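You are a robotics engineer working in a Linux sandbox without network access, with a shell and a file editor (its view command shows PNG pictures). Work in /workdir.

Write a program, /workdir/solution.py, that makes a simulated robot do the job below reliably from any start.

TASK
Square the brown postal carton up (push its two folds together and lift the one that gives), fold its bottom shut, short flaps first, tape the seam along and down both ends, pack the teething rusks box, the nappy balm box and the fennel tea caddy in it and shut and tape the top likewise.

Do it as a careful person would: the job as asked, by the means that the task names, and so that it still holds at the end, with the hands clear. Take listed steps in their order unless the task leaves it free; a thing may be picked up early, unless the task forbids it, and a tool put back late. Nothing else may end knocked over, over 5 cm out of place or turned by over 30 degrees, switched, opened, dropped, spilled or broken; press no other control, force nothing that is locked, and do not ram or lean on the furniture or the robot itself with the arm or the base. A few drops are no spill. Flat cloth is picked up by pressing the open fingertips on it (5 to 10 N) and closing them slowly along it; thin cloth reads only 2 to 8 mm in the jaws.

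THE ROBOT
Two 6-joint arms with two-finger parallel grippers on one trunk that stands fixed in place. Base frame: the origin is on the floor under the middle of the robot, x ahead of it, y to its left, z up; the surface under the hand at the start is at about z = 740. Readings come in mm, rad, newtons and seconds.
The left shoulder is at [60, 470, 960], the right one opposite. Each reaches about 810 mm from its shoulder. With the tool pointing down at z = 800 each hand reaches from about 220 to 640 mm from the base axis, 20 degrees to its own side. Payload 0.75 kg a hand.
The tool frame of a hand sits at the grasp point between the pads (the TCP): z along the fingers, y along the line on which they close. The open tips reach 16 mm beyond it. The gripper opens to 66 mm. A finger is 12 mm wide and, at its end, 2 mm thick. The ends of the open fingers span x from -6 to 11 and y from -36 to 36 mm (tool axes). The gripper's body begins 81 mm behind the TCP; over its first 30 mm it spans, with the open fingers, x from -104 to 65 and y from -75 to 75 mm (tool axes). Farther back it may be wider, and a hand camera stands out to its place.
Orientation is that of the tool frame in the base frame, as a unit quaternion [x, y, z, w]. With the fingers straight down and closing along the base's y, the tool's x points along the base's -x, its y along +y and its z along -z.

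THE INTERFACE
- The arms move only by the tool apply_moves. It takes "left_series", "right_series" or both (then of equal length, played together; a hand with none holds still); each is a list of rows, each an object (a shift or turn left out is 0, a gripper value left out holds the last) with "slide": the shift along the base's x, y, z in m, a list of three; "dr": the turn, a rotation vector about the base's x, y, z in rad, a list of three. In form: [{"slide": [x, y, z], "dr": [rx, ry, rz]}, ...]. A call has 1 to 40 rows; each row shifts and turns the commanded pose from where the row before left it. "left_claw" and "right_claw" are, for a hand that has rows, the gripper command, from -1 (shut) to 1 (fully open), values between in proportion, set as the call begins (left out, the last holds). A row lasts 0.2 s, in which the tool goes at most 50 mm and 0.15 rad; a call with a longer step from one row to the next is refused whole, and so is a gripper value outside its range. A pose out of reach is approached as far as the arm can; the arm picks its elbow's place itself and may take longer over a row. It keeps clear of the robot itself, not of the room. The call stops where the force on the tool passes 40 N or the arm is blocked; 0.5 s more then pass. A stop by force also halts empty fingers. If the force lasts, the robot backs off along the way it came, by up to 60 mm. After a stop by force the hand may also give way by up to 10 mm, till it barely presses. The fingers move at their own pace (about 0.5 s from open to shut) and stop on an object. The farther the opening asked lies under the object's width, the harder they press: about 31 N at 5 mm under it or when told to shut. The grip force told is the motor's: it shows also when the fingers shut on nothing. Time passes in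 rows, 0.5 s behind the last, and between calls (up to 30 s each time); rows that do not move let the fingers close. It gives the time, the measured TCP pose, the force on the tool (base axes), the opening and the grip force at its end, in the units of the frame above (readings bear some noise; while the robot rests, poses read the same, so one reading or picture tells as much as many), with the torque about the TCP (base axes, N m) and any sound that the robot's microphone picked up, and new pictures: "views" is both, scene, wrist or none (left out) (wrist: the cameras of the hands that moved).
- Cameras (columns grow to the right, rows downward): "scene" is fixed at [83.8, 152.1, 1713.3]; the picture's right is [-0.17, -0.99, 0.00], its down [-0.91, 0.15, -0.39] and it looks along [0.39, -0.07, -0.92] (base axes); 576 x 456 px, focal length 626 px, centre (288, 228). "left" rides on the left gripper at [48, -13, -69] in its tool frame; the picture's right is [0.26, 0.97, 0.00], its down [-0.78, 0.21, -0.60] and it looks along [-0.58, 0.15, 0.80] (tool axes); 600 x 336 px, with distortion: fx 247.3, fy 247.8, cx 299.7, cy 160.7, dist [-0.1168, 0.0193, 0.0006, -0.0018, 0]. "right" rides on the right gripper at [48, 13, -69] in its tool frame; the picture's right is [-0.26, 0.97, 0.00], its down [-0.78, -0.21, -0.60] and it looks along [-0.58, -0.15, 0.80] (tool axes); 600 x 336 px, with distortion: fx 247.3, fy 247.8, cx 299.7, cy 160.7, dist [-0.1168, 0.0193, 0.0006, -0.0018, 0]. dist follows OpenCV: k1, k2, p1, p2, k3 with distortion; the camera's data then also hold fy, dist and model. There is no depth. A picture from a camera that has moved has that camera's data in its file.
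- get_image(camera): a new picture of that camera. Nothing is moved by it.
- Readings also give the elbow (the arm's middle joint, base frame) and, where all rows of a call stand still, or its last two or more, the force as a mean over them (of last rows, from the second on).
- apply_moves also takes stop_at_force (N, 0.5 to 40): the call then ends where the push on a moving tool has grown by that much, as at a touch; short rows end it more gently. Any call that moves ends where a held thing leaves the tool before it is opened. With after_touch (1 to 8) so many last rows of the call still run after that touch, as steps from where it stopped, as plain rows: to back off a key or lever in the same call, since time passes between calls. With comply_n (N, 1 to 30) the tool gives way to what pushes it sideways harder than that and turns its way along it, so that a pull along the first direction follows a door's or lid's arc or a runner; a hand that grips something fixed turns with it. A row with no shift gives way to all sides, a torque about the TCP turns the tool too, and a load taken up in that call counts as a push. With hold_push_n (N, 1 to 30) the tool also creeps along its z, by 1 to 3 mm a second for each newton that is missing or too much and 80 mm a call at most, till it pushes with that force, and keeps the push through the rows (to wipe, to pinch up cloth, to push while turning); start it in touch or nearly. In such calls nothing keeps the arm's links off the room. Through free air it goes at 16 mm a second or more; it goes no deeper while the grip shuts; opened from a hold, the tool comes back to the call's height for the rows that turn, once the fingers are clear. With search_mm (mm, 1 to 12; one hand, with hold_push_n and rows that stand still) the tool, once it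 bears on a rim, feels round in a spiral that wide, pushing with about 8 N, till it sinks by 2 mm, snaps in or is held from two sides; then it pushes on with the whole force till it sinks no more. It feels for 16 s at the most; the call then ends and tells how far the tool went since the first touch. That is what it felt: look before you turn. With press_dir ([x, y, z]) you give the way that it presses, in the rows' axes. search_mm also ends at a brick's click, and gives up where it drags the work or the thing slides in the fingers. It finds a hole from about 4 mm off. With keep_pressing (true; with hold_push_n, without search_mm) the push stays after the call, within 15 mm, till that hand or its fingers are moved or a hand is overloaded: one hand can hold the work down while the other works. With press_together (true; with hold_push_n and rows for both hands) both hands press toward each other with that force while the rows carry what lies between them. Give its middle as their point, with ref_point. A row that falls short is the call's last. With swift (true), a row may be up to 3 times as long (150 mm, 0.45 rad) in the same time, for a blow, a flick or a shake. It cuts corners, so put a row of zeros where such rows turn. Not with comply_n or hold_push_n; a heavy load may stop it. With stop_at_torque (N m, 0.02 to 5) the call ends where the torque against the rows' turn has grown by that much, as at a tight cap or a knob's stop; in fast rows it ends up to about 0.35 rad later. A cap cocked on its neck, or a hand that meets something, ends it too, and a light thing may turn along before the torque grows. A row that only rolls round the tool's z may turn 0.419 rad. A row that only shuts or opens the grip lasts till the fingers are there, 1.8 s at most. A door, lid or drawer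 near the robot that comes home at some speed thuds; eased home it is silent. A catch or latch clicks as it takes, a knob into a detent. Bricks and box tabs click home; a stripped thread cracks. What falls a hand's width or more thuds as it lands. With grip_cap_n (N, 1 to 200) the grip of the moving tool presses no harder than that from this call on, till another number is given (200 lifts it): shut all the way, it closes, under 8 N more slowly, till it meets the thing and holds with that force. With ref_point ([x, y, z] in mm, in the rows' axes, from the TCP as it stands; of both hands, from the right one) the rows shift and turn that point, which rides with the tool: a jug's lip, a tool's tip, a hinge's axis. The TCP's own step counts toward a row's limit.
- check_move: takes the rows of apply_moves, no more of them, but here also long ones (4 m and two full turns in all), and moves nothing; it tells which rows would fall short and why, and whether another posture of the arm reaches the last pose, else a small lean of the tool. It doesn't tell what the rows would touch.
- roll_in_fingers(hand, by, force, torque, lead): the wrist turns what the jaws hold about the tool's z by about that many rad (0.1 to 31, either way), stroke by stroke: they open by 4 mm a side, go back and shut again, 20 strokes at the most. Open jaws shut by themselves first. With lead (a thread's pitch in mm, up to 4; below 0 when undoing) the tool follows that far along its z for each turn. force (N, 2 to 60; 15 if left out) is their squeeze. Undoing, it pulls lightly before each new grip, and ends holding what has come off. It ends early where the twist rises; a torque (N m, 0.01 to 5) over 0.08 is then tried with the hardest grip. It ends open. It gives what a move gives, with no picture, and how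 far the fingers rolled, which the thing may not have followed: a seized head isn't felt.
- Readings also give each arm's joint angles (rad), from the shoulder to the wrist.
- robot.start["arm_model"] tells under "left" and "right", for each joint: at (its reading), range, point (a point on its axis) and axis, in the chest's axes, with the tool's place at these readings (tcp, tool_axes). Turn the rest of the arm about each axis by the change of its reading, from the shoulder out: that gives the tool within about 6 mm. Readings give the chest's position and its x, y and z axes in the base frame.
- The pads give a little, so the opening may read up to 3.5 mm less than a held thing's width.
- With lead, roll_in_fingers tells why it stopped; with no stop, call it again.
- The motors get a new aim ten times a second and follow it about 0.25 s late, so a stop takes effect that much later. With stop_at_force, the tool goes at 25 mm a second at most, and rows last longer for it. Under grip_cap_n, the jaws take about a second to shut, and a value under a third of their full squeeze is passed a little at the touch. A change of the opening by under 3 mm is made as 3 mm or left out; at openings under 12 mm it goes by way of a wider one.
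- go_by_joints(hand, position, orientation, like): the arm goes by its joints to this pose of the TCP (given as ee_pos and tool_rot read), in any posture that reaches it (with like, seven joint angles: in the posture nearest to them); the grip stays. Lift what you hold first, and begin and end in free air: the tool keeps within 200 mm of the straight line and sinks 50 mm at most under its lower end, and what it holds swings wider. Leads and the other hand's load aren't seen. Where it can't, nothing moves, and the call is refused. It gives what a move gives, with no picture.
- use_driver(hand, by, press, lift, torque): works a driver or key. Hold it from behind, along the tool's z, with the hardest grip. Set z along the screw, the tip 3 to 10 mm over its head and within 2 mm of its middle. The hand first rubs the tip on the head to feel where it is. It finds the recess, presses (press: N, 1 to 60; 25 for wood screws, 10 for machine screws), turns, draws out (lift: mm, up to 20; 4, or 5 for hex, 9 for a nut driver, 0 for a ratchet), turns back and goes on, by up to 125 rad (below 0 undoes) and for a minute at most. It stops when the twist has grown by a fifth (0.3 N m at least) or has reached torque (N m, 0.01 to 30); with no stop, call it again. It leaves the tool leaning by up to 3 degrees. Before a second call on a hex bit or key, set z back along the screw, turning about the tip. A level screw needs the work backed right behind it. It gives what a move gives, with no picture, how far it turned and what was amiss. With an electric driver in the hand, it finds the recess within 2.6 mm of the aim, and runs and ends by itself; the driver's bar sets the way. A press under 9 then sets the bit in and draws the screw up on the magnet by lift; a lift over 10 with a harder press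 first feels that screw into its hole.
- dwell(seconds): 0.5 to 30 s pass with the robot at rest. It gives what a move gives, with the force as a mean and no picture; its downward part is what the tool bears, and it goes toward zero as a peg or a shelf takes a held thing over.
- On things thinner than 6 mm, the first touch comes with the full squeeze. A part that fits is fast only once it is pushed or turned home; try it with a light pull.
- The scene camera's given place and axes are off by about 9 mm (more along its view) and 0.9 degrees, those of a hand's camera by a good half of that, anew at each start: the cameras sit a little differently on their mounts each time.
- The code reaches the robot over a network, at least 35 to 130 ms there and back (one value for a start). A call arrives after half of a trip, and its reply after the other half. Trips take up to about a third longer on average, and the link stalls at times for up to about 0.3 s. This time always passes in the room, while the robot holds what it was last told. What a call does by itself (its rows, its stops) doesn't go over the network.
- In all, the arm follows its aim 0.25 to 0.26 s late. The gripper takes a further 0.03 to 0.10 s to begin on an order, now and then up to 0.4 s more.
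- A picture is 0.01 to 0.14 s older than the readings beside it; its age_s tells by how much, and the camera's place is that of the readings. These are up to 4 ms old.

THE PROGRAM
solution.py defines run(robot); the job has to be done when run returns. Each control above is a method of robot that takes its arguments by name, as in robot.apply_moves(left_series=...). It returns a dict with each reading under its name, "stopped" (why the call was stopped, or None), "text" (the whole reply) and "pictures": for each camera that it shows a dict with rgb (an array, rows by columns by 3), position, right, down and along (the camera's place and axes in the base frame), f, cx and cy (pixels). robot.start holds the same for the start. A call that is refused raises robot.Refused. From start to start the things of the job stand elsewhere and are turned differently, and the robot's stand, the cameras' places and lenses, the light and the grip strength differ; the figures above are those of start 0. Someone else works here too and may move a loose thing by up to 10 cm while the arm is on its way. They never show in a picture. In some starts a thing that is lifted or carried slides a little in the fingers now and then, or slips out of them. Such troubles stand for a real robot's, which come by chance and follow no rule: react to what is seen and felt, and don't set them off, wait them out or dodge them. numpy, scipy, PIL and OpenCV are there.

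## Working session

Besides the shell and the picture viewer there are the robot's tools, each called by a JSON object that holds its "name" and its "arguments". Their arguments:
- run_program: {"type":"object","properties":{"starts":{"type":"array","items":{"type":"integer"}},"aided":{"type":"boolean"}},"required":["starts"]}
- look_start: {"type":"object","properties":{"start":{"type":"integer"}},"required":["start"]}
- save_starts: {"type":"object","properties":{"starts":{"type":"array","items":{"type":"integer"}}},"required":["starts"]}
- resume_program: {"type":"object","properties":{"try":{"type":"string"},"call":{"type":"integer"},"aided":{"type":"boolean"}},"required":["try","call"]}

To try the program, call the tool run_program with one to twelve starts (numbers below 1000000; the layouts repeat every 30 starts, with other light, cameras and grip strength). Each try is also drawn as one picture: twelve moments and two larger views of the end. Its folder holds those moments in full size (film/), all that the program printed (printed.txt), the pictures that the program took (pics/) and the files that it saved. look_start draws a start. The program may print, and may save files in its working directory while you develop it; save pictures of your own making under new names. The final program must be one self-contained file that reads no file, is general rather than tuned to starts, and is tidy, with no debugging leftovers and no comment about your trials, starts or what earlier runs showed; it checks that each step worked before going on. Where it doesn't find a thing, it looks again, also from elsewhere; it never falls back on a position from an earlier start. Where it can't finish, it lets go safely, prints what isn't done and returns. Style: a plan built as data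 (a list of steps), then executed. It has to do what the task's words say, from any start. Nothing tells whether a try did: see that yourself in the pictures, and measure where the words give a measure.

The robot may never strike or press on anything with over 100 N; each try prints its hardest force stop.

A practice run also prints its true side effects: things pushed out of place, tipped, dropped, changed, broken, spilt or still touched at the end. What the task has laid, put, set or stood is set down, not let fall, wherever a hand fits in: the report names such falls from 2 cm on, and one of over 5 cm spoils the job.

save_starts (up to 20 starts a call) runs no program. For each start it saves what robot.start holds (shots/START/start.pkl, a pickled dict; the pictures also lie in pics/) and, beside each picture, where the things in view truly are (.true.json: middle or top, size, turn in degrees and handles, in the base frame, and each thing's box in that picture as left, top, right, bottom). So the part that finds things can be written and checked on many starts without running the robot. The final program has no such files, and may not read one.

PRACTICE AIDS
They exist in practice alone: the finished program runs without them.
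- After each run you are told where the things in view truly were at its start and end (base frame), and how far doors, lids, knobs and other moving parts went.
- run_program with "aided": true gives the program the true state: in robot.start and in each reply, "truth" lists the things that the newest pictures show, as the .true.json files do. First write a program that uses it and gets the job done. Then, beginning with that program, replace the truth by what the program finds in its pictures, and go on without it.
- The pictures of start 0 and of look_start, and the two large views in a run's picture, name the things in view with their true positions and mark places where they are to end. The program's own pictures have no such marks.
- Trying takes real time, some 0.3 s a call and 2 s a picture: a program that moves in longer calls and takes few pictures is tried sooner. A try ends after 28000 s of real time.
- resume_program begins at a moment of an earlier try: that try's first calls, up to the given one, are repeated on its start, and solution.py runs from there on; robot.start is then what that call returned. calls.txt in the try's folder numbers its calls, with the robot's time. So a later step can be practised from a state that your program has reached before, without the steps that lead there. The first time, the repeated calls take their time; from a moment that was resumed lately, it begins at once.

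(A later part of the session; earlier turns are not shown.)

```bash
cd /workdir; grep -nE "^(4[5-9][0-9]|52[0-9]) " runs/091_start90/moves.txt | cut -c1-220; head -30 runs/091_start90/log.txt | cut -c1-200; cat dev/f/b_arm.py
```

```text
382:451 l [355 68 970] e[1.9 -0.1 2.4] 0.4 F[4 -4 -3] w0.0
383:451 r [417 -209 970] e[0.2 -0.3 3. ] 0.4 F[-1 -1 -4] w59.5
384:452 l [253 -62 939] e[-1.1 0.5 0.3] 0.2 F[-3 17 -3] w0.0
385:452 r [443 -241 970] e[-0.2 -0.7 0.6] 0.4 F[-1 0 2] w59.5
386:456 l [318 -47 840] e[4.1 2.5 -1.4] 0.6 F[-4 13 3] w0.0
387:457 r [436 -191 899] e[1.6 0.7 1.6] 0.5 F[8 1 -4] w59.5
388:458 r [415 -108 839] e[2.6 -13.9 -9. ] 1.9 F[-9 -10 7] w59.8
389:459 l [317 -49 960] e[0.5 -0.8 0.4] 0.4 F[-4 18 -4] w0.0
390:460 l [366 112 970] e[-0.2 0.5 0.4] 0.2 F[7 -6 0] w0.0
391:461 l [366 113 970] e[0.6 1.2 0.5] 0.4 F[6 -5 0] w58.8
392:462 l [382 65 902] e[5.1 1.7 3.9] 0.9 F[-3 5 6] w58.8
393:463 l [405 -23 855] e[6.2 10.8 6.5] 1.0 F[-11 19 23] w58.8
394:465 l [392 -16 897] e[-2.2 -0.7 -2.9] 1.1 F[8 -10 -3] w58.8
395:466 l [310 -69 929] e[-3.8 -2.2 -3.6] 0.9 F[-2 9 1] w58.8
396:467 l [313 -69 929] e[-1.1 -2.4 -3.8] 0.7 F[-2 7 -2] w65.8
397:468 l [311 -67 899] e[-2.9 -0.1 -1.3] 0.7 F[0 0 3] w65.8
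398:469 l [315 -79 845] e[-2.7 4.9 -2.4] 2.4 F[-3 8 25] w64.8
399:470 r [419 -108 840] e[6.4 -13.1 -7.9] 1.4 F[2 -5 -10] w59.5
400:471 r [443 -231 959] e[-0.1 -1.1 0.1] 0.2 F[3 1 -6] w59.5
401:472 r [299 -379 983] e[-0.8 0.7 -0.8] 0.3 F[7 3 2] w59.5
402:474 r [298 -380 984] e[-1.6 0.2 -0.5] 0.5 F[2 1 -1] w66.1
403:475 r [289 -341 984] e[-1.3 -0.4 -0.5] 0.5 F[-6 -4 -3] w66.1
404:477 r [341 -361 887] e[2.8 0.1 1.3] 0.5 F[0 0 4] w66.1
405:479 r [356 -360 811] e[-1. 0.2 1. ] 0.5 F[2 0 4] w66.1
406:481 r [356 -362 809] e[-1.5 -0.8 -1.2] 0.3 F[0 0 2] w52.8
407:482 r [382 -359 797] e[0. 0. -0.4] 0.5 F[-6 -2 2] w52.8
408:483 r [382 -359 755] e[0.1 -0.3 0.1] 0.5 F[2 0 4] w52.8
409:484 r [381 -359 755] e[-0.3 -0.1 -0.4] 0.3 F[1 0 8] w21.7
410:485 r [412 -376 1019] e[-1.5 -0.5 -3.8] 1.7 F[-8 3 -3] w21.7
411:486 l [318 -86 854] e[-0.3 -1.2 5.4] 0.6 F[-1 -2 -2] w65.8
412:486 r [412 -376 1019] e[-1.3 -0.6 -3.7] 1.7 F[-4 0 -3] w21.7
413:487 l [318 -86 854] e[-0.1 -1.6 5.8] 0.8 F[1 -1 -2] w65.8
414:487 r [414 -376 1021] e[0. -0.4 -2.3] 1.0 F[-2 0 -1] w39.5
415:488 l [294 -75 1077] e[0.5 0.8 1.2] 0.4 F[-2 16 -6] w65.8
416:488 r [412 -415 1086] e[-1.2 -0. -1.2] 0.5 F[0 0 -5] w39.5
417:489 l [294 -76 1071] e[0.7 -0.9 -4.4] 0.5 F[2 -10 5] w65.8
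418:489 r [413 -415 1088] e[-0.3 -0.1 1.2] 0.1 F[0 1 -4] w65.8
419:490 l [361 190 1044] e[0.8 0.3 -0.2] 0.2 F[8 -8 2] w65.8
420:490 r [360 -290 1044] e[0.4 -0.2 0.4] 0.3 F[0 0 -4] w65.8
441:523 l [314 -46 840] e[2.4 2.5 -0.9] 0.4 F[-4 11 4] w0.0
442:524 r [432 -190 897] e[-1.5 0.8 -1.2] 0.3 F[3 0 -5] w59.5
443:525 r [416 -110 839] e[5.1 -15.8 -8.8] 2.0 F[-7 -10 6] w59.5
444:526 l [316 -47 960] e[1. 1.7 1.1] 0.2 F[-4 16 -4] w0.0
445:527 l [363 111 969] e[0.2 -1.2 -0.5] 0.2 F[8 -7 -1] w0.0
446:528 l [362 112 969] e[-0.5 -0.2 0.2] 0.2 F[6 -5 -2] w59.1
===== 0 survey call 0 t0
5 carton 1 lying [447 34 -96 2 0 0 0 0] err [-21.5 -4.5 1.8] [0 0 0 0 0] 0.3s
9 carton 3 lying [447 34 -96 2 0 0 0 0] err [-10.3 1. 1.5] [0 0 0 0 0] 0.7s
13 carton 3 lying [447 34 -96 2 0 0 0 0] err [-5.1 0.8 1. ] [0 0 0 0 0] 0.7s
===== 1 drag_into_reach call 13 t12
18 carton 3 lying [447 34 -96 2 0 0 0 0] err [-5.2 -0.2 0.9] [0 0 0 0 0] 0.8s
28 carton 1 lying [327 21 -92 2 0 0 0 0] err [-4.8 -1.9 1.1] [0 0 0 0 0] 0.3s
===== 2 square_up call 28 t32
33 carton 3 lying [327 21 -92 2 0 0 0 0] err [-5.4 -1.2 1.2] [0 0 0 0 0] 0.7s
50 span 411.0
52 span 403.4
53 span 394.0
74 carton 1 lying [413 -54 -91 87 0 0 0 0] err [-3.3 0.9 1. ] [1 0 0 0 0] 0.5s
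===== 3 stand_up call 74 t176
!! joints right [319 -203 984] [45 -17 136 -2 15 46] [52 -18 137 -40 18 86]
80 carton 3 lying [413 -54 -91 87 0 0 0 0] err [-1.7 0.8 0.5] [0 0 0 0 0] 0.8s
89 carton 1 inverted [347 -18 89 89 0 0 -1 0] err [-2.7 -0.2 0.3] [0 2 0 1 0] 0.4s
===== 4 spread_long_flaps call 89 t205
95 carton 3 inverted [347 -18 89 89 0 0 -1 0] err [-3.5 0.4 0.6] [0 0 -1 -1 0] 0.8s
103 carton 1 inverted [346 -18 90 89 -14 -13 -1 0] err [-3.6 -0.3 0.7] [-1 1 -1 0 0] 0.3s
===== 5 fold_bottom_short_flaps call 103 t227
109 carton 3 inverted [346 -18 90 89 -14 -13 -1 0] err [-0.2 -0.8 0. ] [0 -1 1 0 0] 0.9s
117 carton 3 inverted [345 -19 90 90 -14 -13 96 97] err [0.8 -0.7 0.1] [0 -1 2 -1 -2] 0.9s
===== 6 slide call 117 t268
123 carton 3 inverted [345 -19 90 90 -14 -13 96 97] err [1.8 -1.9 0.7] [0 0 1 3 -2] 0.9s
129 carton 1 inverted [384 -68 11 91 -14 -13 96 96] err [-2.1 -2.7 0.5] [-1 -1 0 -1 -1] 0.3s
===== 7 fold_bottom_long_flaps call 129 t292
134 carton 3 inverted [384 -68 11 91 -14 -13 96 96] err [-1.5 -1.8 0.5] [-1 0 0 0 -1] 1.0s
===== 8 hold_shut call 136 t308
146 carton 1 inverted [383 -70 11 92 90 90 96 96] err [0.3 -0.2 0. ] [-1 -3 -6 -4 -5] 0.3s
# ---------------------------------------------------------------- moving the arms

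TO_ELBOW, FOREARM, TO_TCP, TO_TIP, REACH = vec(59.55, 0, 300), 300.0, 199.7, 16.0, 600.0
STIFFNESS = vec(80, 220, 180, 25, 40, 15)
PLAY = np.radians([0.13, 0.25, 0.23, 0.2, 0.15, 0.17])
PLAY_PER_GIVE = vec(0, 0.5, 0.3, 0, 0, 0.2)
OPEN = 66.0

Arm = namedtuple("Arm", "position axes jacobian elbow wrist")
Pose = namedtuple("Pose", "position axes force", defaults=[ZERO])
Load = namedtuple("Load", "weight centre contact", defaults=[0, ZERO, ZERO])
BASE = Pose(ZERO, np.eye(3))


def tip_at(point, axes, force=ZERO):
    """The pose that has the fingertips at this point, pushing with this force."""
    return Pose(point - TO_TIP * axes[:, 2], axes, force)


def moved(pose, shift):
    return pose._replace(position=pose.position + shift)


def between(one, other, t):
    return Pose(mix(one.position, other.position, t), slerp(one.axes, other.axes, t), mix(one.force, other.force, t))


def listed(path):
    return path if isinstance(path, list) else [path]


def within(frame, poses):
    """A pose, or a list of poses, that is given in a frame, in the base's axes."""
    if isinstance(poses, list):
        return [within(frame, pose) for pose in poses]
    return Pose(frame.position + frame.axes @ poses.position, frame.axes @ poses.axes, frame.axes @ poses.force)


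def points_in(frame, points):
    return frame.position + np.asarray(points) @ frame.axes.T


def inverted(frame):
    return Pose(-frame.axes.T @ frame.position, frame.axes.T)


def both(pose, *waypoints):
    """A path for each hand: pose(side, *waypoint), where side is 1 on the left and -1 on the right."""
    return {hand: [pose(side, *waypoint) for waypoint in waypoints or [()]] for hand, side in HANDS.items()}


def shoulder(hand):
    return vec(60, 470 * HANDS[hand], 960)


def forward(hand, q):
    """Where an arm's parts are at these joint angles."""
    side, base = -HANDS[hand], shoulder(hand)
    waist = from_rotvec(side * q[0] * Z)
    elbow = base + waist @ from_rotvec(q[1] * Y) @ TO_ELBOW
    forearm = waist @ from_rotvec((q[1] + q[2]) * Y)
    wrist = elbow + FOREARM * forearm[:, 2]
    rolled = forearm @ from_rotvec(side * q[3] * Z)
    axes = rolled @ from_rotvec(q[4] * Y) @ from_rotvec(side * q[5] * Z)
    position = wrist + TO_TCP * axes[:, 2]
    hinges = vec(side * Z, waist[:, 1], waist[:, 1], side * forearm[:, 2], rolled[:, 1], side * axes[:, 2])
    levers = position - vec(base, base, elbow, wrist, wrist, wrist)
    return Arm(position, axes, np.c_[np.cross(hinges, levers) / 1000, hinges].T, elbow, wrist)


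def inverse(hand, pose, near=None):
    """The joint angles for a pose of the tool: those nearest to `near`, or those with the wrist unwound."""
    side, upper = -HANDS[hand], np.linalg.norm(TO_ELBOW)
    to_wrist = pose.position - TO_TCP * pose.axes[:, 2] - shoulder(hand)
    cosine = (to_wrist @ to_wrist - upper ** 2 - FOREARM ** 2) / (2 * upper * FOREARM)
    if cosine > 1.02:
        raise Trouble(f"the {hand} hand can't reach {pose.position.round()}")
    bend, crook = np.arccos(min(cosine, 1)), np.arctan2(TO_ELBOW[0], TO_ELBOW[2])
    waist = np.arctan2(to_wrist[1], to_wrist[0])
    lean = np.arctan2(np.hypot(*to_wrist[:2]), to_wrist[2])
    lean -= np.arctan2(FOREARM * np.sin(bend), upper + FOREARM * np.cos(bend))
    M = (from_rotvec(waist * Z) @ from_rotvec((lean + bend) * Y)).T @ pose.axes
    q = vec(side * waist, lean - crook, bend + crook, side * np.arctan2(M[1, 2], M[0, 2]),
            np.arccos(np.clip(M[2, 2], -1, 1)), side * np.arctan2(M[2, 1], -M[2, 0]))
    if near is None:
        return q
    postures = [q, q * vec(1, 1, 1, 1, -1, 1) + vec(0, 0, 0, np.pi, 0, np.pi)]
    postures = [near + wrap(posture - near, 2 * np.pi) for posture in postures]
    return min(postures, key=lambda posture: np.abs(posture - near).sum())


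def in_reach(hand, pose, leeway=25):
    """The pose, drawn toward the shoulder by up to `leeway` where the arm is too short for it."""
    to_wrist = pose.position - TO_TCP * pose.axes[:, 2] - shoulder(hand)
    return moved(pose, -np.clip(np.linalg.norm(to_wrist) - REACH, 0, leeway) * unit(to_wrist))


def sag(arm, hand):
    """How far the soft joints give under the arm's own weight."""
    def lever(point, pivot, joint):
        return np.cross(point - pivot, Z) @ arm.jacobian[3:, joint] / 1000

    return np.radians([0, lever(1.1 * arm.elbow + 1.2 * arm.wrist + 0.5 * arm.position, 2.8 * shoulder(hand), 1),
                       lever(0.4 * arm.wrist + 1.2 * arm.position, 1.6 * arm.elbow, 2),
                       2.2 * lever(arm.position, arm.wrist, 3), 1.2 * lever(arm.position, arm.wrist, 4), 0])


def strain(arm, force, point):
    """How far the joints must be driven on for a point of the tool to exert this force."""
    return arm.jacobian.T @ np.r_[force, np.cross(arm.axes @ point, force) / 1000] / STIFFNESS


class Hand:
    """One arm. `reading` is where its tool is read to be, `pose` where it is given the joints' `offsets`, and `goal`
    where it should be. `aim` is what the motors are told, which lies beyond the goal by as much as the joints give
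    under weight, friction and the wanted push."""

    def __init__(self, name, readings):
        self.name = name
        self.offsets, self.slack = np.zeros((2, 6))
        self.read(readings)
        self.load, self.holds = Load(), False
        self.goal = self.pose
        self.aim = self.aims([self.goal])[0]

    def read(self, readings):
        self.reading = Pose(vec(*readings[f"{self.name}_ee_pos"]),
                            Rotation.from_quat(readings[f"{self.name}_tool_rot"]).as_matrix())
        self.angles = np.delete(readings[f"{self.name}_joint angles"], 2)
        self.force = vec(*readings[f"{self.name}_force"])
        self.opening = readings[f"{self.name}_grip_width"]
        self.correct(self.offsets)

    def correct(self, offsets):
        self.offsets, self.joints = offsets, self.angles + offsets
        told, true = forward(self.name, self.angles), forward(self.name, self.joints)
        self.pose = Pose(self.reading.position + true.position - told.position,
                         true.axes @ told.axes.T @ self.reading.axes)
        self.tip = self.pose.position + TO_TIP * self.pose.axes[:, 2]

    def aims(self, poses):
        q, driven, aims = self.joints, None, []
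        for pose in [self.goal] + poses:
            q = inverse(self.name, pose, q)
            arm = forward(self.name, q)
            push = strain(arm, pose.force, self.load.contact)
            if driven is not None:
                self.slack = np.clip(self.slack + np.degrees(q + push - driven) / 0.15, -1, 1)
                give = push + sag(arm, self.name) + strain(arm, self.load.weight * Z, self.load.centre)
                give += (PLAY + PLAY_PER_GIVE * abs(give)) * self.slack
                aims.append(Pose(*forward(self.name, q + give - self.offsets)[:2]))
            driven = q + push
        return aims

    def row(self, aim):
        slide, turn = aim.position - self.aim.position, to_rotvec(aim.axes @ self.aim.axes.T)
        slide = np.round(slide * 49 / max(49, np.linalg.norm(slide)), 1)
        turn = np.round(turn * 0.147 / max(0.147, np.linalg.norm(turn)), 3)
        self.aim = Pose(self.aim.position + slide, from_rotvec(turn) @ self.aim.axes)
        return {"slide": np.round(slide / 1000, 4).tolist(), "dr": turn.tolist()}

    def trim(self, gain=0.7, along=None):
        """Has the next move make up for the miss of the last one, which must not be due to a touch."""
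        miss = self.pose.position - self.goal.position
        if along is None:
            turn = from_rotvec(gain * to_rotvec(self.pose.axes @ self.goal.axes.T))
            self.aim = Pose(self.aim.position + gain * miss, turn @ self.aim.axes)
        else:
            self.aim = moved(self.aim, gain * (miss @ along) * along)


class Arms:
    """Both arms. Paths are given as left=... and right=..., each a pose or a list of poses in the given frame."""

    def __init__(self, robot):
        self.robot = robot
        self.hands = {name: Hand(name, robot.start) for name in HANDS}
        self.left, self.right = self.hands.values()
        self.heard = ""

    def note(self, reply):
        for hand in self.hands.values():
            hand.read(reply)
        self.heard += str(reply.get("heard") or "")
        return reply

    def go(self, frame=BASE, speed=30, turn=0.11, rest=1, options=None, **paths):
        """Follows the paths together, at most `speed` mm and `turn` rad a row, and rests for some rows."""
        paths = {name: within(frame, listed(path)) for name, path in paths.items()}
        poses = {name: [self.hands[name].goal] for name in paths}
        for k in range(max(map(len, paths.values()))):
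            legs = {name: (poses[name][-1], path[min(k, len(path) - 1)]) for name, path in paths.items()}
            count = max(max(np.linalg.norm(b.position - a.position) / speed,
                            np.linalg.norm(b.force - a.force) / min(3, 0.4 * speed),
                            np.linalg.norm(to_rotvec(b.axes @ a.axes.T)) / turn, 1) for a, b in legs.values())
            for name, leg in legs.items():
                poses[name] += [between(*leg, t) for t in np.linspace(0, 1, 1 + int(np.ceil(count)))[1:]]
        aims = {name: self.hands[name].aims(row[1:] + row[-1:] * rest) for name, row in poses.items()}
        for name, row in poses.items():
            self.hands[name].goal = row[-1]
        self.heard = ""
        self.play(aims, options or {})

    def play(self, aims, options):
        """Sends the rows. A stop slackens both arms; after a harmless one they take up their way again. A load at
        arm's length can read as a push, and open fingers that shift on the card as a thing let go."""
        stops = 0
        while any(aims.values()):
            rows = {f"{name}_series": [self.hands[name].row(aim) for aim in row[:40]] for name, row in aims.items()}
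            why = self.note(self.robot.apply_moves(**rows, **options))["stopped"]
            if not why:
                aims = {name: row[40:] for name, row in aims.items()}
                continue
            stops += 1
            reached = int((re.findall(r"row (\d+)", why) or [1])[0])
            left_over = max(1, len(next(iter(aims.values()))) - reached + 1)
            for name, hand in self.hands.items():
                row = aims.get(name, [hand.aim] * left_over)[-left_over:]
                aims[name] = [between(hand.reading, row[0], t) for t in np.linspace(0, 1, 6)[1:]] + row
                hand.aim = hand.reading
            if "left the tool" in why:
                allowed = 0 if self.left.holds or self.right.holds else 3
            else:
                allowed = 1 if self.right.load.weight else 0
            if stops > allowed:
                for hand in self.hands.values():
                    hand.goal = hand.pose
                raise Trouble(why)

    def fly(self, frame=BASE, speed=30, **paths):
        """Follows paths that end in free air."""
        paths = {name: [in_reach(name, pose) for pose in within(frame, listed(path))] for name, path in paths.items()}
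        self.go(speed=speed, **paths)
        for name in paths:
            self.hands[name].trim()

    def swing(self, frame=BASE, **paths):
        """Goes through free air to the paths' ends by turning each joint evenly."""
        ends = {name: (inverse(name, self.hands[name].goal, self.hands[name].joints),
                       inverse(name, in_reach(name, within(frame, listed(path)[-1])))) for name, path in paths.items()}
        shares = np.linspace(0, 1, 2 + int(max(np.abs(b - a).max() for a, b in ends.values()) / 0.2))[1:]
        self.fly(**{name: [Pose(*forward(name, mix(*end, t))[:2]) for t in shares] for name, end in ends.items()})

    def grip(self, force=200, **openings):
        """Sets the fingers' opening; 0 shuts them, with at most this force."""
        options = {f"{name}_claw": min(1.0, 2 * opening / OPEN - 1) for name, opening in openings.items()}
        hands = {name: self.hands[name] for name in openings}
        for hand in hands.values():
            hand.holds = False
        self.go(rest=3 if force == 200 else 7, options={**options, "grip_cap_n": force},
                **{name: hand.goal for name, hand in hands.items()})
        for name, hand in hands.items():
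            hand.holds = openings[name] == 0 and hand.opening > 0.3

    def touch(self, frame, **paths):
        """Lowers the hands in small steps until they stop following; gives how far above the paths' ends that was."""
        poses = {name: within(frame, listed(path)[-1]) for name, path in paths.items()}
        step, height, heights = 2.5, 7.0, {}
        self.go(speed=5, **{name: moved(pose, height * Z) for name, pose in poses.items()})
        free = {name: (self.hands[name].pose.position[2] - self.hands[name].goal.position[2], self.hands[name].force[2])
                for name in poses}
        while len(heights) < len(poses):
            height -= step
            if height < -18:
                raise Trouble("the fingers met nothing")
            before = {name: self.hands[name].pose.position[2] for name in poses if name not in heights}
            self.go(speed=4, **{name: moved(poses[name], height * Z) for name in before})
            for name, was in before.items():
                hand, (miss, force) = self.hands[name], free[name]
                z = hand.pose.position[2]
                if hand.force[2] - force > 12 or (was - z < 0.2 * step and z - hand.goal.position[2] - miss > 3):
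                    heights[name] = z - poses[name].position[2]
        return heights

    def wait(self, seconds):
        self.note(self.robot.dwell(seconds=seconds))
```

```bash
cd /workdir; grep -nE "^(4[5-6][0-9]) " runs/091_start89/moves.txt | cut -c1-220; grep -E "^===== 1[6-9]|^===== 20" runs/091_start89/log.txt; for s in 72 73 74 75 76 77 78 79 87 88 89 90; do c=$(grep -E "^===== 18" runs/091_start$s/log.txt | head -1 | awk '{print $5}'); echo "== $s $c"; awk -v c=$c '$1>=c+5 && $1<=c+14' runs/091_start$s/moves.txt | cut -c1-120; done
```

```text
389:453 r [469 -34 972] e[-1.6 2.4 1.7] 1.3 F[-5 -3 -1] w21.8
390:457 r [462 -38 972] e[-1.2 0.6 3.6] 1.4 F[15 7 -9] w21.8
391:461 r [509 -26 980] e[0. 0.3 1.8] 2.0 F[-11 -5 -2] w21.8
392:465 r [505 -27 996] e[-3.5 -0. -0.9] 1.2 F[8 2 -11] w23.5
393:469 r [498 -26 1018] e[-4.9 2. -0.6] 1.5 F[12 5 -9] w23.5
===== 16 fold_top_short_flaps call 383 t745
===== 17 slide call 397 t787
===== 18 fold_top_long_flaps call 409 t812
===== 19 hold_shut call 422 t848
===== 20 tape_seam call 432 t879
== 72 418
424 l [318 -45 839] e[3.7 2.7 -2.7] 0.9 F[-6 18 3] w0.0
425 r [433 -192 897] e[-0.8 0.3 -0.8] 0.5 F[1 -1 -5] w59.5
426 r [409 -94 847] e[-4.1 0.2 -0.9] 1.0 F[-1 2 8] w59.3
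427 l [319 -47 960] e[0.9 0.4 0.4] 0.2 F[-6 20 -5] w0.0
428 l [371 111 971] e[1.5 -1.4 1.4] 0.4 F[8 -8 0] w0.0
429 l [370 112 970] e[0.4 -0.2 0.7] 0.3 F[7 -6 -2] w58.9
430 l [378 64 897] e[-1. 0.4 -1. ] 0.3 F[-6 6 2] w58.9
431 l [398 -31 845] e[-2. 2.5 -2.6] 0.6 F[-4 5 9] w58.8
== 73 407
413 l [315 -44 840] e[4. 2.7 -1.2] 0.8 F[-5 16 3] w0.0
414 r [435 -187 899] e[1.1 0.9 0.8] 0.4 F[4 -1 -5] w59.4
415 r [408 -91 848] e[-3.2 -0.1 -0.4] 1.3 F[-7 -4 10] w59.6
416 l [314 -45 960] e[-0.8 0.7 0.5] 0.5 F[0 -2 2] w0.0
417 l [364 115 970] e[1.1 0.4 1.1] 0.2 F[8 -6 0] w0.0
418 l [364 115 971] e[0.8 0.1 1.5] 0.2 F[5 -4 0] w58.8
419 l [375 67 898] e[0.5 0.2 0.1] 0.1 F[-6 5 0] w58.8
420 l [395 -30 846] e[-1.4 0.6 -1.9] 1.1 F[-4 3 8] w58.8
== 74 411
417 l [313 -48 841] e[2.8 1.6 -0.7] 0.4 F[-3 9 4] w0.0
418 r [428 -191 896] e[-3. 1.4 -1.5] 0.5 F[1 0 -6] w58.5
419 r [407 -95 847] e[-1.5 -0.2 -1.4] 0.8 F[-5 -2 10] w58.5
420 l [313 -50 958] e[-0.1 -1. -1.4] 0.1 F[-5 17 -4] w0.0
421 l [364 112 971] e[2.2 1.2 1.6] 0.1 F[8 -6 1] w0.0
422 l [363 112 970] e[1. 0.7 0.9] 0.2 F[7 -6 -1] w58.8
423 l [371 62 899] e[-1.4 -1.3 0.6] 0.4 F[-6 5 3] w58.8
424 l [394 -33 846] e[-1.4 2. -2. ] 0.6 F[-6 6 11] w58.8
== 75 414
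420 l [316 -44 839] e[2.6 2.2 -2.6] 0.7 F[-2 10 4] w0.0
421 r [433 -190 897] e[-0.6 0.6 -0.5] 0.2 F[1 0 -5] w58.5
422 r [409 -92 846] e[-3. 1. -1.8] 1.4 F[-4 -1 10] w58.7
423 l [316 -45 959] e[-0.5 0.9 0.1] 0.2 F[-5 18 -4] w0.0
424 l [371 114 970] e[3.3 0.2 0.6] 0.2 F[8 -7 -1] w0.0
425 l [368 114 969] e[0.8 0.5 -0.1] 0.3 F[9 -7 -1] w58.9
426 l [377 65 898] e[-1. -0.4 0.2] 0.4 F[-5 6 2] w58.9
427 l [397 -31 846] e[-2.4 1.5 -2.5] 1.1 F[-3 5 8] w58.9
== 76 426
432 l [316 -47 840] e[2.5 2.1 -1. ] 0.4 F[-5 14 3] w0.0
433 r [433 -193 898] e[-2.1 -0.9 -0.4] 0.3 F[2 0 -5] w58.7
434 r [410 -94 848] e[-3.2 -0.1 -0.6] 0.3 F[-2 -1 10] w58.3
435 l [318 -47 956] e[0.8 1. -3. ] 0.3 F[-3 13 -4] w0.0
436 l [367 111 971] e[0.3 -0.6 1.5] 0.4 F[8 -7 1] w0.0
437 l [367 110 971] e[-0.1 -1. 2. ] 0.4 F[6 -6 -2] w59.0
438 l [376 63 898] e[-1.4 -0.6 0.5] 0.2 F[-5 5 1] w59.0
439 l [399 -31 847] e[-0.3 2.8 -1.1] 0.9 F[-4 6 8] w58.9
== 77 420
426 l [316 -45 841] e[3.2 3.1 -0.8] 0.5 F[-5 12 3] w0.0
427 r [431 -191 898] e[-1.3 0.2 -0.4] 0.3 F[2 -1 -6] w58.7
428 r [409 -92 847] e[-1.9 1.4 -0.8] 0.6 F[-2 1 9] w58.5
429 l [317 -46 960] e[1. 1.1 0.2] 0.2 F[-6 17 -4] w0.0
430 l [366 113 967] e[-0.7 0.3 -1.8] 0.2 F[8 -6 0] w0.0
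431 l [367 114 966] e[0.4 1.9 -2.9] 0.5 F[3 -2 -5] w59.5
432 l [378 64 899] e[1.4 0.3 0.8] 0.2 F[-6 5 2] w59.5
433 l [395 -31 845] e[-2.9 2.1 -2.7] 0.7 F[-1 1 7] w59.3
== 78 414
420 l [315 -46 838] e[2.8 2.6 -2.9] 0.7 F[-5 14 3] w0.0
421 r [432 -192 898] e[-0.3 -0. 0.2] 0.2 F[4 0 -5] w59.4
422 r [408 -93 847] e[-2.6 1.1 -1.3] 0.7 F[0 2 9] w59.2
423 l [315 -48 958] e[-0.1 0.5 -1. ] 0.3 F[-5 16 -4] w0.0
424 l [365 111 969] e[-0.5 -0.9 0.2] 0.2 F[8 -7 -1] w0.0
425 l [365 112 969] e[-0.5 0.1 -0.2] 0.2 F[6 -4 -1] w59.4
426 l [375 63 899] e[-0.8 0.1 0.9] 0.2 F[-6 6 2] w59.4
427 l [396 -31 845] e[-1. 3.1 -2.6] 0.6 F[-4 4 8] w59.4
== 79 412
418 l [317 -46 839] e[2.2 1.8 -2. ] 0.6 F[-3 9 4] w0.0
419 r [435 -191 897] e[-0.5 -0.3 -0.9] 0.5 F[3 0 -6] w58.6
420 r [411 -91 847] e[-2.2 1.9 -0.6] 1.2 F[0 1 10] w58.3
421 l [319 -47 958] e[1. 0.3 -1. ] 0.2 F[-1 5 1] w0.0
422 l [369 115 970] e[1.7 1.8 0.5] 0.2 F[8 -6 -1] w0.0
423 l [368 114 970] e[0.6 1.5 0.3] 0.3 F[7 -4 -1] w58.8
424 l [379 64 897] e[0.9 -1.2 -0.7] 0.4 F[-5 4 2] w58.8
425 l [397 -31 846] e[-3. 1.3 -1.9] 0.8 F[-1 2 9] w58.8
== 87 409
415 l [317 -50 843] e[4.1 0.8 1.5] 0.6 F[1 2 5] w0.0
416 r [433 -192 897] e[-1.9 0.2 -1.4] 0.6 F[3 1 -6] w59.6
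417 r [409 -94 847] e[-2.7 1.2 -1. ] 0.5 F[-2 0 10] w59.6
418 l [317 -50 960] e[0.7 -0.5 0.3] 0.4 F[-5 15 -3] w0.0
419 l [365 111 970] e[0.5 -0.1 0.5] 0.1 F[8 -7 0] w0.0
420 l [365 111 969] e[0.4 0.3 -0.3] 0.3 F[6 -4 -1] w59.2
421 l [377 63 898] e[1.2 -0.2 0.4] 0.4 F[-5 4 2] w59.2
422 l [395 -33 846] e[-2.6 1.9 -2.1] 0.7 F[-3 2 7] w59.2
== 88 409
415 l [316 -44 840] e[2.8 2.7 -0.9] 0.6 F[-4 10 4] w0.0
416 r [434 -189 899] e[0. 1.2 0.5] 0.2 F[4 0 -4] w59.4
417 r [409 -93 847] e[-3.4 0. -1.1] 1.1 F[-5 -2 8] w59.4
418 l [318 -46 960] e[1. 0.3 0.3] 0.3 F[-5 20 -5] w0.0
419 l [370 113 969] e[2.8 -0.2 -0.1] 0.2 F[8 -6 -1] w0.0
420 l [368 113 970] e[0.6 0.3 0.4] 0.3 F[9 -5 -1] w58.6
421 l [376 64 899] e[-1.3 -0.6 1.2] 0.3 F[-6 6 2] w58.6
422 l [396 -30 845] e[-2.9 2.7 -2.6] 1.3 F[-6 6 9] w58.8
== 89 409
415 l [313 -49 838] e[2.3 1.2 -3.1] 0.6 F[-6 17 3] w0.0
416 r [433 -191 898] e[0.2 0.4 -0. ] 0.0 F[6 1 -5] w59.5
417 r [408 -94 847] e[-2.6 0.9 -1.2] 1.2 F[-7 -4 11] w59.5
418 l [316 -49 960] e[1.7 -0.1 0.3] 0.3 F[-6 20 -4] w0.0
419 l [363 111 971] e[0.4 -0.4 1.9] 0.4 F[8 -6 1] w0.0
420 l [363 111 971] e[-0.1 -0.2 1.5] 0.4 F[6 -6 1] w59.2
421 l [373 62 896] e[-1. -1. -1.8] 0.6 F[-7 6 2] w59.2
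422 l [394 -32 846] e[-2.1 2.5 -2.5] 0.7 F[-5 6 9] w59.2
== 90 450
456 l [318 -47 840] e[4.1 2.5 -1.4] 0.6 F[-4 13 3] w0.0
457 r [436 -191 899] e[1.6 0.7 1.6] 0.5 F[8 1 -4] w59.5
458 r [415 -108 839] e[2.6 -13.9 -9. ] 1.9 F[-9 -10 7] w59.8
459 l [317 -49 960] e[0.5 -0.8 0.4] 0.4 F[-4 18 -4] w0.0
460 l [366 112 970] e[-0.2 0.5 0.4] 0.2 F[7 -6 0] w0.0
461 l [366 113 970] e[0.6 1.2 0.5] 0.4 F[6 -5 0] w58.8
462 l [382 65 902] e[5.1 1.7 3.9] 0.9 F[-3 5 6] w58.8
463 l [405 -23 855] e[6.2 10.8 6.5] 1.0 F[-11 19 23] w58.8
```

```bash
cd /workdir; cat dev/ov.py | head -150; cat dev/B
```

```text
# ================================================================ DEV OVERLAY
import pickle, os, time, traceback
np.set_printoptions(precision=1, suppress=True, linewidth=200)
def log(*a):
    with open('log.txt', 'a') as f: f.write(' '.join(' '.join(str(x) for x in a).split()).replace('[ ', '[') + '\n')
def I(v): return np.round(v).astype(int)
class Rec:
    def __init__(s, robot):
        s.r = robot; s.start = s.last = robot.start; s.Refused = robot.Refused; s.n = CFG.get('call', 0); s.T = {}; s.pics = {}
    def __getattr__(s, name):
        def call(**kw):
            r = getattr(s.r, name)(**kw); s.n += 1
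            if name == 'get_image':
                s.pics.update(r['pictures']); s.T.update({t['name'].replace('brown postal carton', 'c'): t for t in r.get('truth', [])})
            else:
                s.last = r; s.T = {}; s.pics = {}
                if r['stopped']: log(s.n, 'STOP', r['stopped'][:90])
                if r.get('heard') and 'rip' not in r['heard']: log(s.n, 'HEARD', r['heard'])
            return r
        return call
def true_carton(T, like):
    P, Q, D, E = [], [], [], []; th = np.nan; fl = np.full(8, np.nan)
    for k, sg in (('c left wall', 0), ('c right wall', 0), ('c back wall', 1)):
        if k in T: th = 180 - T[k]['now'] if sg else T[k]['now']
    if np.isnan(th): th = 2 if like.opening < 6 else 88
    d = vec(cosd(th), 0, sind(th)); mid = dict(front=-86.75 * d, back=86.75 * d, left=-121.75 * X, right=121.75 * X); ax = dict(front=-X, back=X, left=d, right=-d)
    if th < 12 and 'c' in T: return Carton('lying', *T['c']['centre'][:2], T['c']['yaw'], th)
    for k, t in T.items():
        w = k.split()
        if k == 'c': P.append(mid['front']); Q.append(t['centre'])
        elif w[0] == 'c' and w[-1] == 'wall': P.append(mid[w[1]]); Q.append(t['centre'])
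        elif w[0] == 'c' and w[-1] == 'flap':
            e = 1 if w[2] == 'top' else -1; fl[list(mid).index(w[1]) + 2 + 2 * e] = t['now']
            P.append(mid[w[1]] + e * Y * (47 if w[1] in ('left', 'right') else 50.5)); Q.append(t['pivot']); D.append(-e * ax[w[1]] * 60); E.append(vec(*t['axis']) * 60)
    if len(P) < 2 or not D: return None
    P, Q = np.array(P), np.array(Q); R = Rotation.align_vectors(np.r_[Q - Q.mean(0), E], np.r_[P - P.mean(0), D])[0].as_matrix(); G = Q.mean(0) - R @ P.mean(0)
    k = np.argmax(np.abs(R[2]))
    if k == 2:
        if 'c' in T: return Carton('lying', *T['c']['centre'][:2], T['c']['yaw'], th)
        return Carton('lying', *(G - 86.75 * R @ d)[:2], heading(R[:, 0]), th)
    if k == 0: st = 'on end'; up = R[:, 1]; n = R[:, 0] * np.sign(R[2, 0]); yaw = heading(-up)
    else:
        st = 'upright' if R[2, 1] > 0 else 'inverted'; up = R[:, 1] * np.sign(R[2, 1]); n = R[:, 0] * np.sign(R[:, 0] @ rot(Z, like.yaw)[:, 0]); yaw = heading(n)
    f = fl[4:] if up @ R[:, 1] > 0 else fl[:4]
    return Carton(st, G[0], G[1], yaw, th if up @ R[:, 1] > 0 else 180 - th, *(f[:2] if np.cross(n, up) @ R[:, 2] > 0 else f[1::-1]), *(f[2:] if n @ R[:, 0] > 0 else f[:1:-1]))
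def true_thing(T, thing):
    t = [t for k, t in T.items() if thing.name in k]
    if t: return thing._replace(x=t[0]['centre'][0], y=t[0]['centre'][1], yaw=thing.yaw + (wrap(t[0]['yaw'] - thing.yaw, thing.period) if thing.period else 0))
def true_gun(T, pose):
    g = T.get('red tape gun'); Rk = pose.axes @ GUN_GRIP.axes.T
    if not g: return None
    c = vec(*g['centre']); d = vec(*g['handles'][0]) - c; z = unit(Rk[:, 2] * vec(1, 1, 0) + 1e-6 * X) * sind(g['tilt']) + Z * cosd(g['tilt'])
    return Pose(c, Rotation.align_vectors([d, z * 60], [vec(-93.7, -17.5, 0), Z * 60])[0].as_matrix())
THINGS = {t.name: t for t in (RUSKS, BALM, CADDY, GUN)}
def plain(v):
    if isinstance(v, Thing): return ('Thing', v.name, *v[-3:])
    if isinstance(v, (Carton, Pose, Load)): return (type(v).__name__, *v)
    if isinstance(v, (list, tuple)): return [plain(u) for u in v]
    if isinstance(v, dict): return {k: plain(u) for k, u in v.items()}
    return v
def fancy(v):
    if isinstance(v, tuple): return Thing(*THINGS[v[1]][:-3], *v[2:]) if v[0] == 'Thing' else globals()[v[0]](*v[1:])
    if isinstance(v, list): return [fancy(u) for u in v]
    if isinstance(v, dict): return {k: fancy(u) for k, u in v.items()}
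    return v
def eye_state(e): return plain({k: v for k, v in e.__dict__.items() if k not in ('robot', 'arms', 'finger_views')})
def dump(e, kind, args, state):
    r = e.robot
    if not CFG.get('dump', 1): return
    pics = {c: {**p, 'rgb': cv2.imencode('.png', p['rgb'])[1]} for c, p in r.pics.items()}
    with open('cases.pkl', 'ab') as f: pickle.dump(dict(kind=kind, n=r.n, step=CFG.get('now'), args=plain(args), eyes=state, pics=pics, T=r.T, readings={k: v for k, v in r.last.items() if k not in ('pictures', 'text', 'truth', 'arm_model')}), f)
def fmt(c): return '%s %s' % (c.stance, I(np.nan_to_num(vec(*c[1:]), nan=999))) if c else 'None'
_carton, _thing, _held = Eyes.carton, Eyes.thing, getattr(Eyes, 'held_gun', None)
def e_carton(e, expected, cameras):
    st = eye_state(e); t0 = time.process_time(); err = None
    try: c = _carton(e, expected, cameras)
    except Trouble as x: c, err = None, x
    t = true_carton(e.robot.T, c or expected[0]); dump(e, 'carton', (expected, list(cameras)), st)
    log(e.robot.n, 'carton', len(cameras) + 1, fmt(t or c), *(('err', np.nan_to_num(vec(*c[1:4]) - vec(*t[1:4])), I(np.nan_to_num(vec(*c[4:]) - vec(*t[4:])))) if c and t else ('' if c else 'UNSEEN',)), '%.1fs' % (time.process_time() - t0))
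    if 'c' in CFG['truth'] and t: return Carton(t.stance, *np.where(np.isnan(t[1:]), expected[0][1:], t[1:]))
    if err: raise err
    return c
def e_thing(e, camera, thing, reach):
    st = eye_state(e); c = _thing(e, camera, thing, reach); t = true_thing(e.robot.T, thing); dump(e, 'thing', (camera, thing, reach), st)
    log(e.robot.n, thing.name[:8], I((t or c)[-3:]) if t or c else '', *(('err', vec(*c[-3:]) - vec(*t[-3:])) if c and t else ('' if c else 'UNSEEN',)))
    return t if 't' in CFG['truth'] else c
def e_held(e, *args):
    st = eye_state(e)
    try: r = _held(e, *args)
    finally: dump(e, 'held', args, st)
    t = true_gun(e.robot.T, e.arms.right.pose); CFG['gun'] = (r[0], t)
    return (t, *r[1:]) if 'g' in CFG['truth'] and t else r
Eyes.carton, Eyes.thing, Eyes.held_gun = e_carton, e_thing, e_held
_col = Eyes.colour_at
def e_col(e, camera, colour, *groups):
    st = eye_state(e); r = _col(e, camera, colour, *groups); dump(e, 'colour', (camera, colour, groups), st)
    if len(r) == 1: log(e.robot.n, 'COLOUR', colour, 'median %.2f' % np.nanmedian(r[0]), (r[0] < .7).sum(), 'of', np.isfinite(r[0]).sum())
    else: log(e.robot.n, 'COLOUR tape', I(np.nan_to_num(100 * (np.minimum(r[1], r[2]) - np.fmin(r[0], r[3])), nan=999)))
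    return r
Eyes.colour_at = e_col
_span = Squaring.span
def s_span(s):
    v = _span(s); log(s.arms.robot.n, 'span %.1f' % v); return v
Squaring.span = s_span
_tgo = Taping.go
def t_go(s, *W, **kw):
    r = _tgo(s, *W, **kw); c, t = CFG['gun']; R = s.arms.robot; site = s.site(); loc = lambda g: site.axes.T @ (g.position + g.axes @ ROLLER - site.position); w = W[-1]
    tc = true_carton(R.T, s.job.carton); pit = lambda g: np.degrees(np.arctan2(-g.axes[2, 0], g.axes[:, 0] @ site.axes[:, 0])); est = loc(c)
    if tc and t: site = moved(tc.site(), 5.25 * Z)
    log(R.n, 'T', I(w[:3]), w[3] if len(w) > 3 else '', '>', *((I(loc(t)), 'p%.0f' % pit(t), 'e', I(est - loc(t))) if t else (I(est), 'p%.0f' % pit(c))), 'M%.1f' % R.last['right_ft_torque'][1], 'w%.0f' % s.arms.right.opening, 'D%d' % np.linalg.norm(forward('right', s.arms.right.joints).wrist - shoulder('right')), R.last.get('heard') or '')
    return r
Taping.go = t_go
LIM = vec([-3.05, 3.05], [-1.81, 1.22], [0.035, 3.1], [-3.05, 3.05], [-1.83, 2.19], [-3.05, 3.05])
_aims = Hand.aims
def h_aims(h, poses):
    q = h.joints
    for p in [h.goal] + poses:
        q1 = inverse(h.name, p, q)
        if (q1 < LIM[:, 0]).any() or (q1 > LIM[:, 1]).any() or np.abs(q1 - q).max() > .6 or q1[2] < .3: log('!! joints', h.name, I(p.position), I(np.degrees(q)), I(np.degrees(q1))); break
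        q = q1
    return _aims(h, poses)
Hand.aims = h_aims
_go = Arms.go
def a_go(a, *args, **kw):
    if CFG.get('boom') and a.robot.n >= CFG['boom']: CFG['boom'] = None; CFG['boomed'] = 8; raise Trouble('injected')
    _go(a, *args, **kw)
    if CFG.get('snap') and (CFG.get('boomed', 0) > 0 or 1 < CFG['snap'] <= a.robot.n):
        CFG['boomed'] = CFG.get('boomed', 0) - 1; a.robot.get_image(camera='scene'); log(a.robot.n, 'snap', fmt(true_carton(a.robot.T, Carton('lying', 0, 0, 0))), I(a.left.tip), I(a.right.tip))
    with open('moves.txt', 'a') as f:
        for n, h in a.hands.items():
            if n in kw: f.write(' '.join(('%d %s %s e%s %.1f F%s w%.1f' % (a.robot.n, n[0], I(h.tip), h.pose.position - h.goal.position, np.degrees(np.linalg.norm(to_rotvec(h.pose.axes @ h.goal.axes.T))), I(h.force), h.opening)).split()).replace('[ ', '[') + '\n')
Arms.go = a_go
_job = Job.__init__
def j_init(job, robot):
    if 'state' not in CFG: return _job(job, robot)
    S = pickle.loads(CFG['state'])
    if 'left_ee_pos' not in robot.start: robot.start = robot.last = {**robot.start, **S['readings']}
    _job(job, robot)
    job.__dict__.update(fancy(S['job'])); job.eyes.__dict__.update(fancy(S['eyes']))
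    for n, h in job.arms.hands.items(): h.__dict__.update(fancy(S[n]))
Job.__init__ = j_init
def logged(i, step):
    def action(job, *a):
        r = job.arms.robot; CFG['now'] = step.action.__name__
        S = dict(job=plain({k: v for k, v in job.__dict__.items() if k not in ('arms', 'eyes', 'put_back', 'carried', 'mishaps')}), eyes=eye_state(job.eyes), readings={k: v for k, v in r.last.items() if k not in ('pictures', 'text', 'truth', 'arm_model')}, **{n: plain(h.__dict__) for n, h in job.arms.hands.items()})
        with open('steps.pkl', 'ab') as f: pickle.dump((r.n, i, pickle.dumps(S)), f)
        log('=====', i, step.action.__name__, 'call', r.n, 't%d' % r.last['time_s'])
        if i > CFG.get('until', 99): raise SystemError('until')
        F = CFG.setdefault('faults', next((k[1] for k in CFG.get('fault', []) if np.linalg.norm(np.r_[r.start['left_ee_pos'], r.start['right_ee_pos']] - k[0]) < 3), CFG.get('everywhere', {})))
#!/usr/bin/env python3
# B [truth=ctg] [until=N] [halt=1] [dump=0] [from=RUNDIR:STEP[:k]] | B final : build solution.py
import sys, glob, pickle, py_compile
src = ''.join(open(f).read().rstrip() + '\n\n\n' for f in sorted(glob.glob('/workdir/dev/f/*.py'))).rstrip() + '\n'
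if sys.argv[1:] != ['final']:
    C = dict(truth='')
    for a in sys.argv[1:]:
        k, v = a.split('='); C[k] = int(v) if v.isdigit() else v
    if 'fault' in C:   # fault=31@2:23,3:10/32@...
        def home(n):
            R = pickle.loads(pickle.load(open(sorted(glob.glob('/workdir/runs/*_start%s/steps.pkl' % n))[-1], 'rb'))[2])['readings']; return list(R['left_ee_pos']) + list(R['right_ee_pos'])
        C['fault'] = [(home(k.split('@')[0]), dict(tuple(map(int, f.split(':'))) for f in k.split('@')[1].split(','))) for k in C['fault'].split('/')]
    if 'from' in C:
        d, step, *k = C.pop('from').split(':'); L = []
        with open(glob.glob('/workdir/runs/%s*' % d)[0] + '/steps.pkl', 'rb') as f:
            while True:
                try: L.append(pickle.load(f))
                except EOFError: break
        C['call'], C['first'], C['state'] = [l for l in L if l[1] == int(step)][int(k[0]) if k else 0]; print('resume', glob.glob('/workdir/runs/%s*' % d)[0], 'call', C['call'])
    src += '\nCFG = %r\n' % C + open('/workdir/dev/ov.py').read()
open('/workdir/solution.py', 'w').write(src); py_compile.compile('/workdir/solution.py', doraise=True)
```

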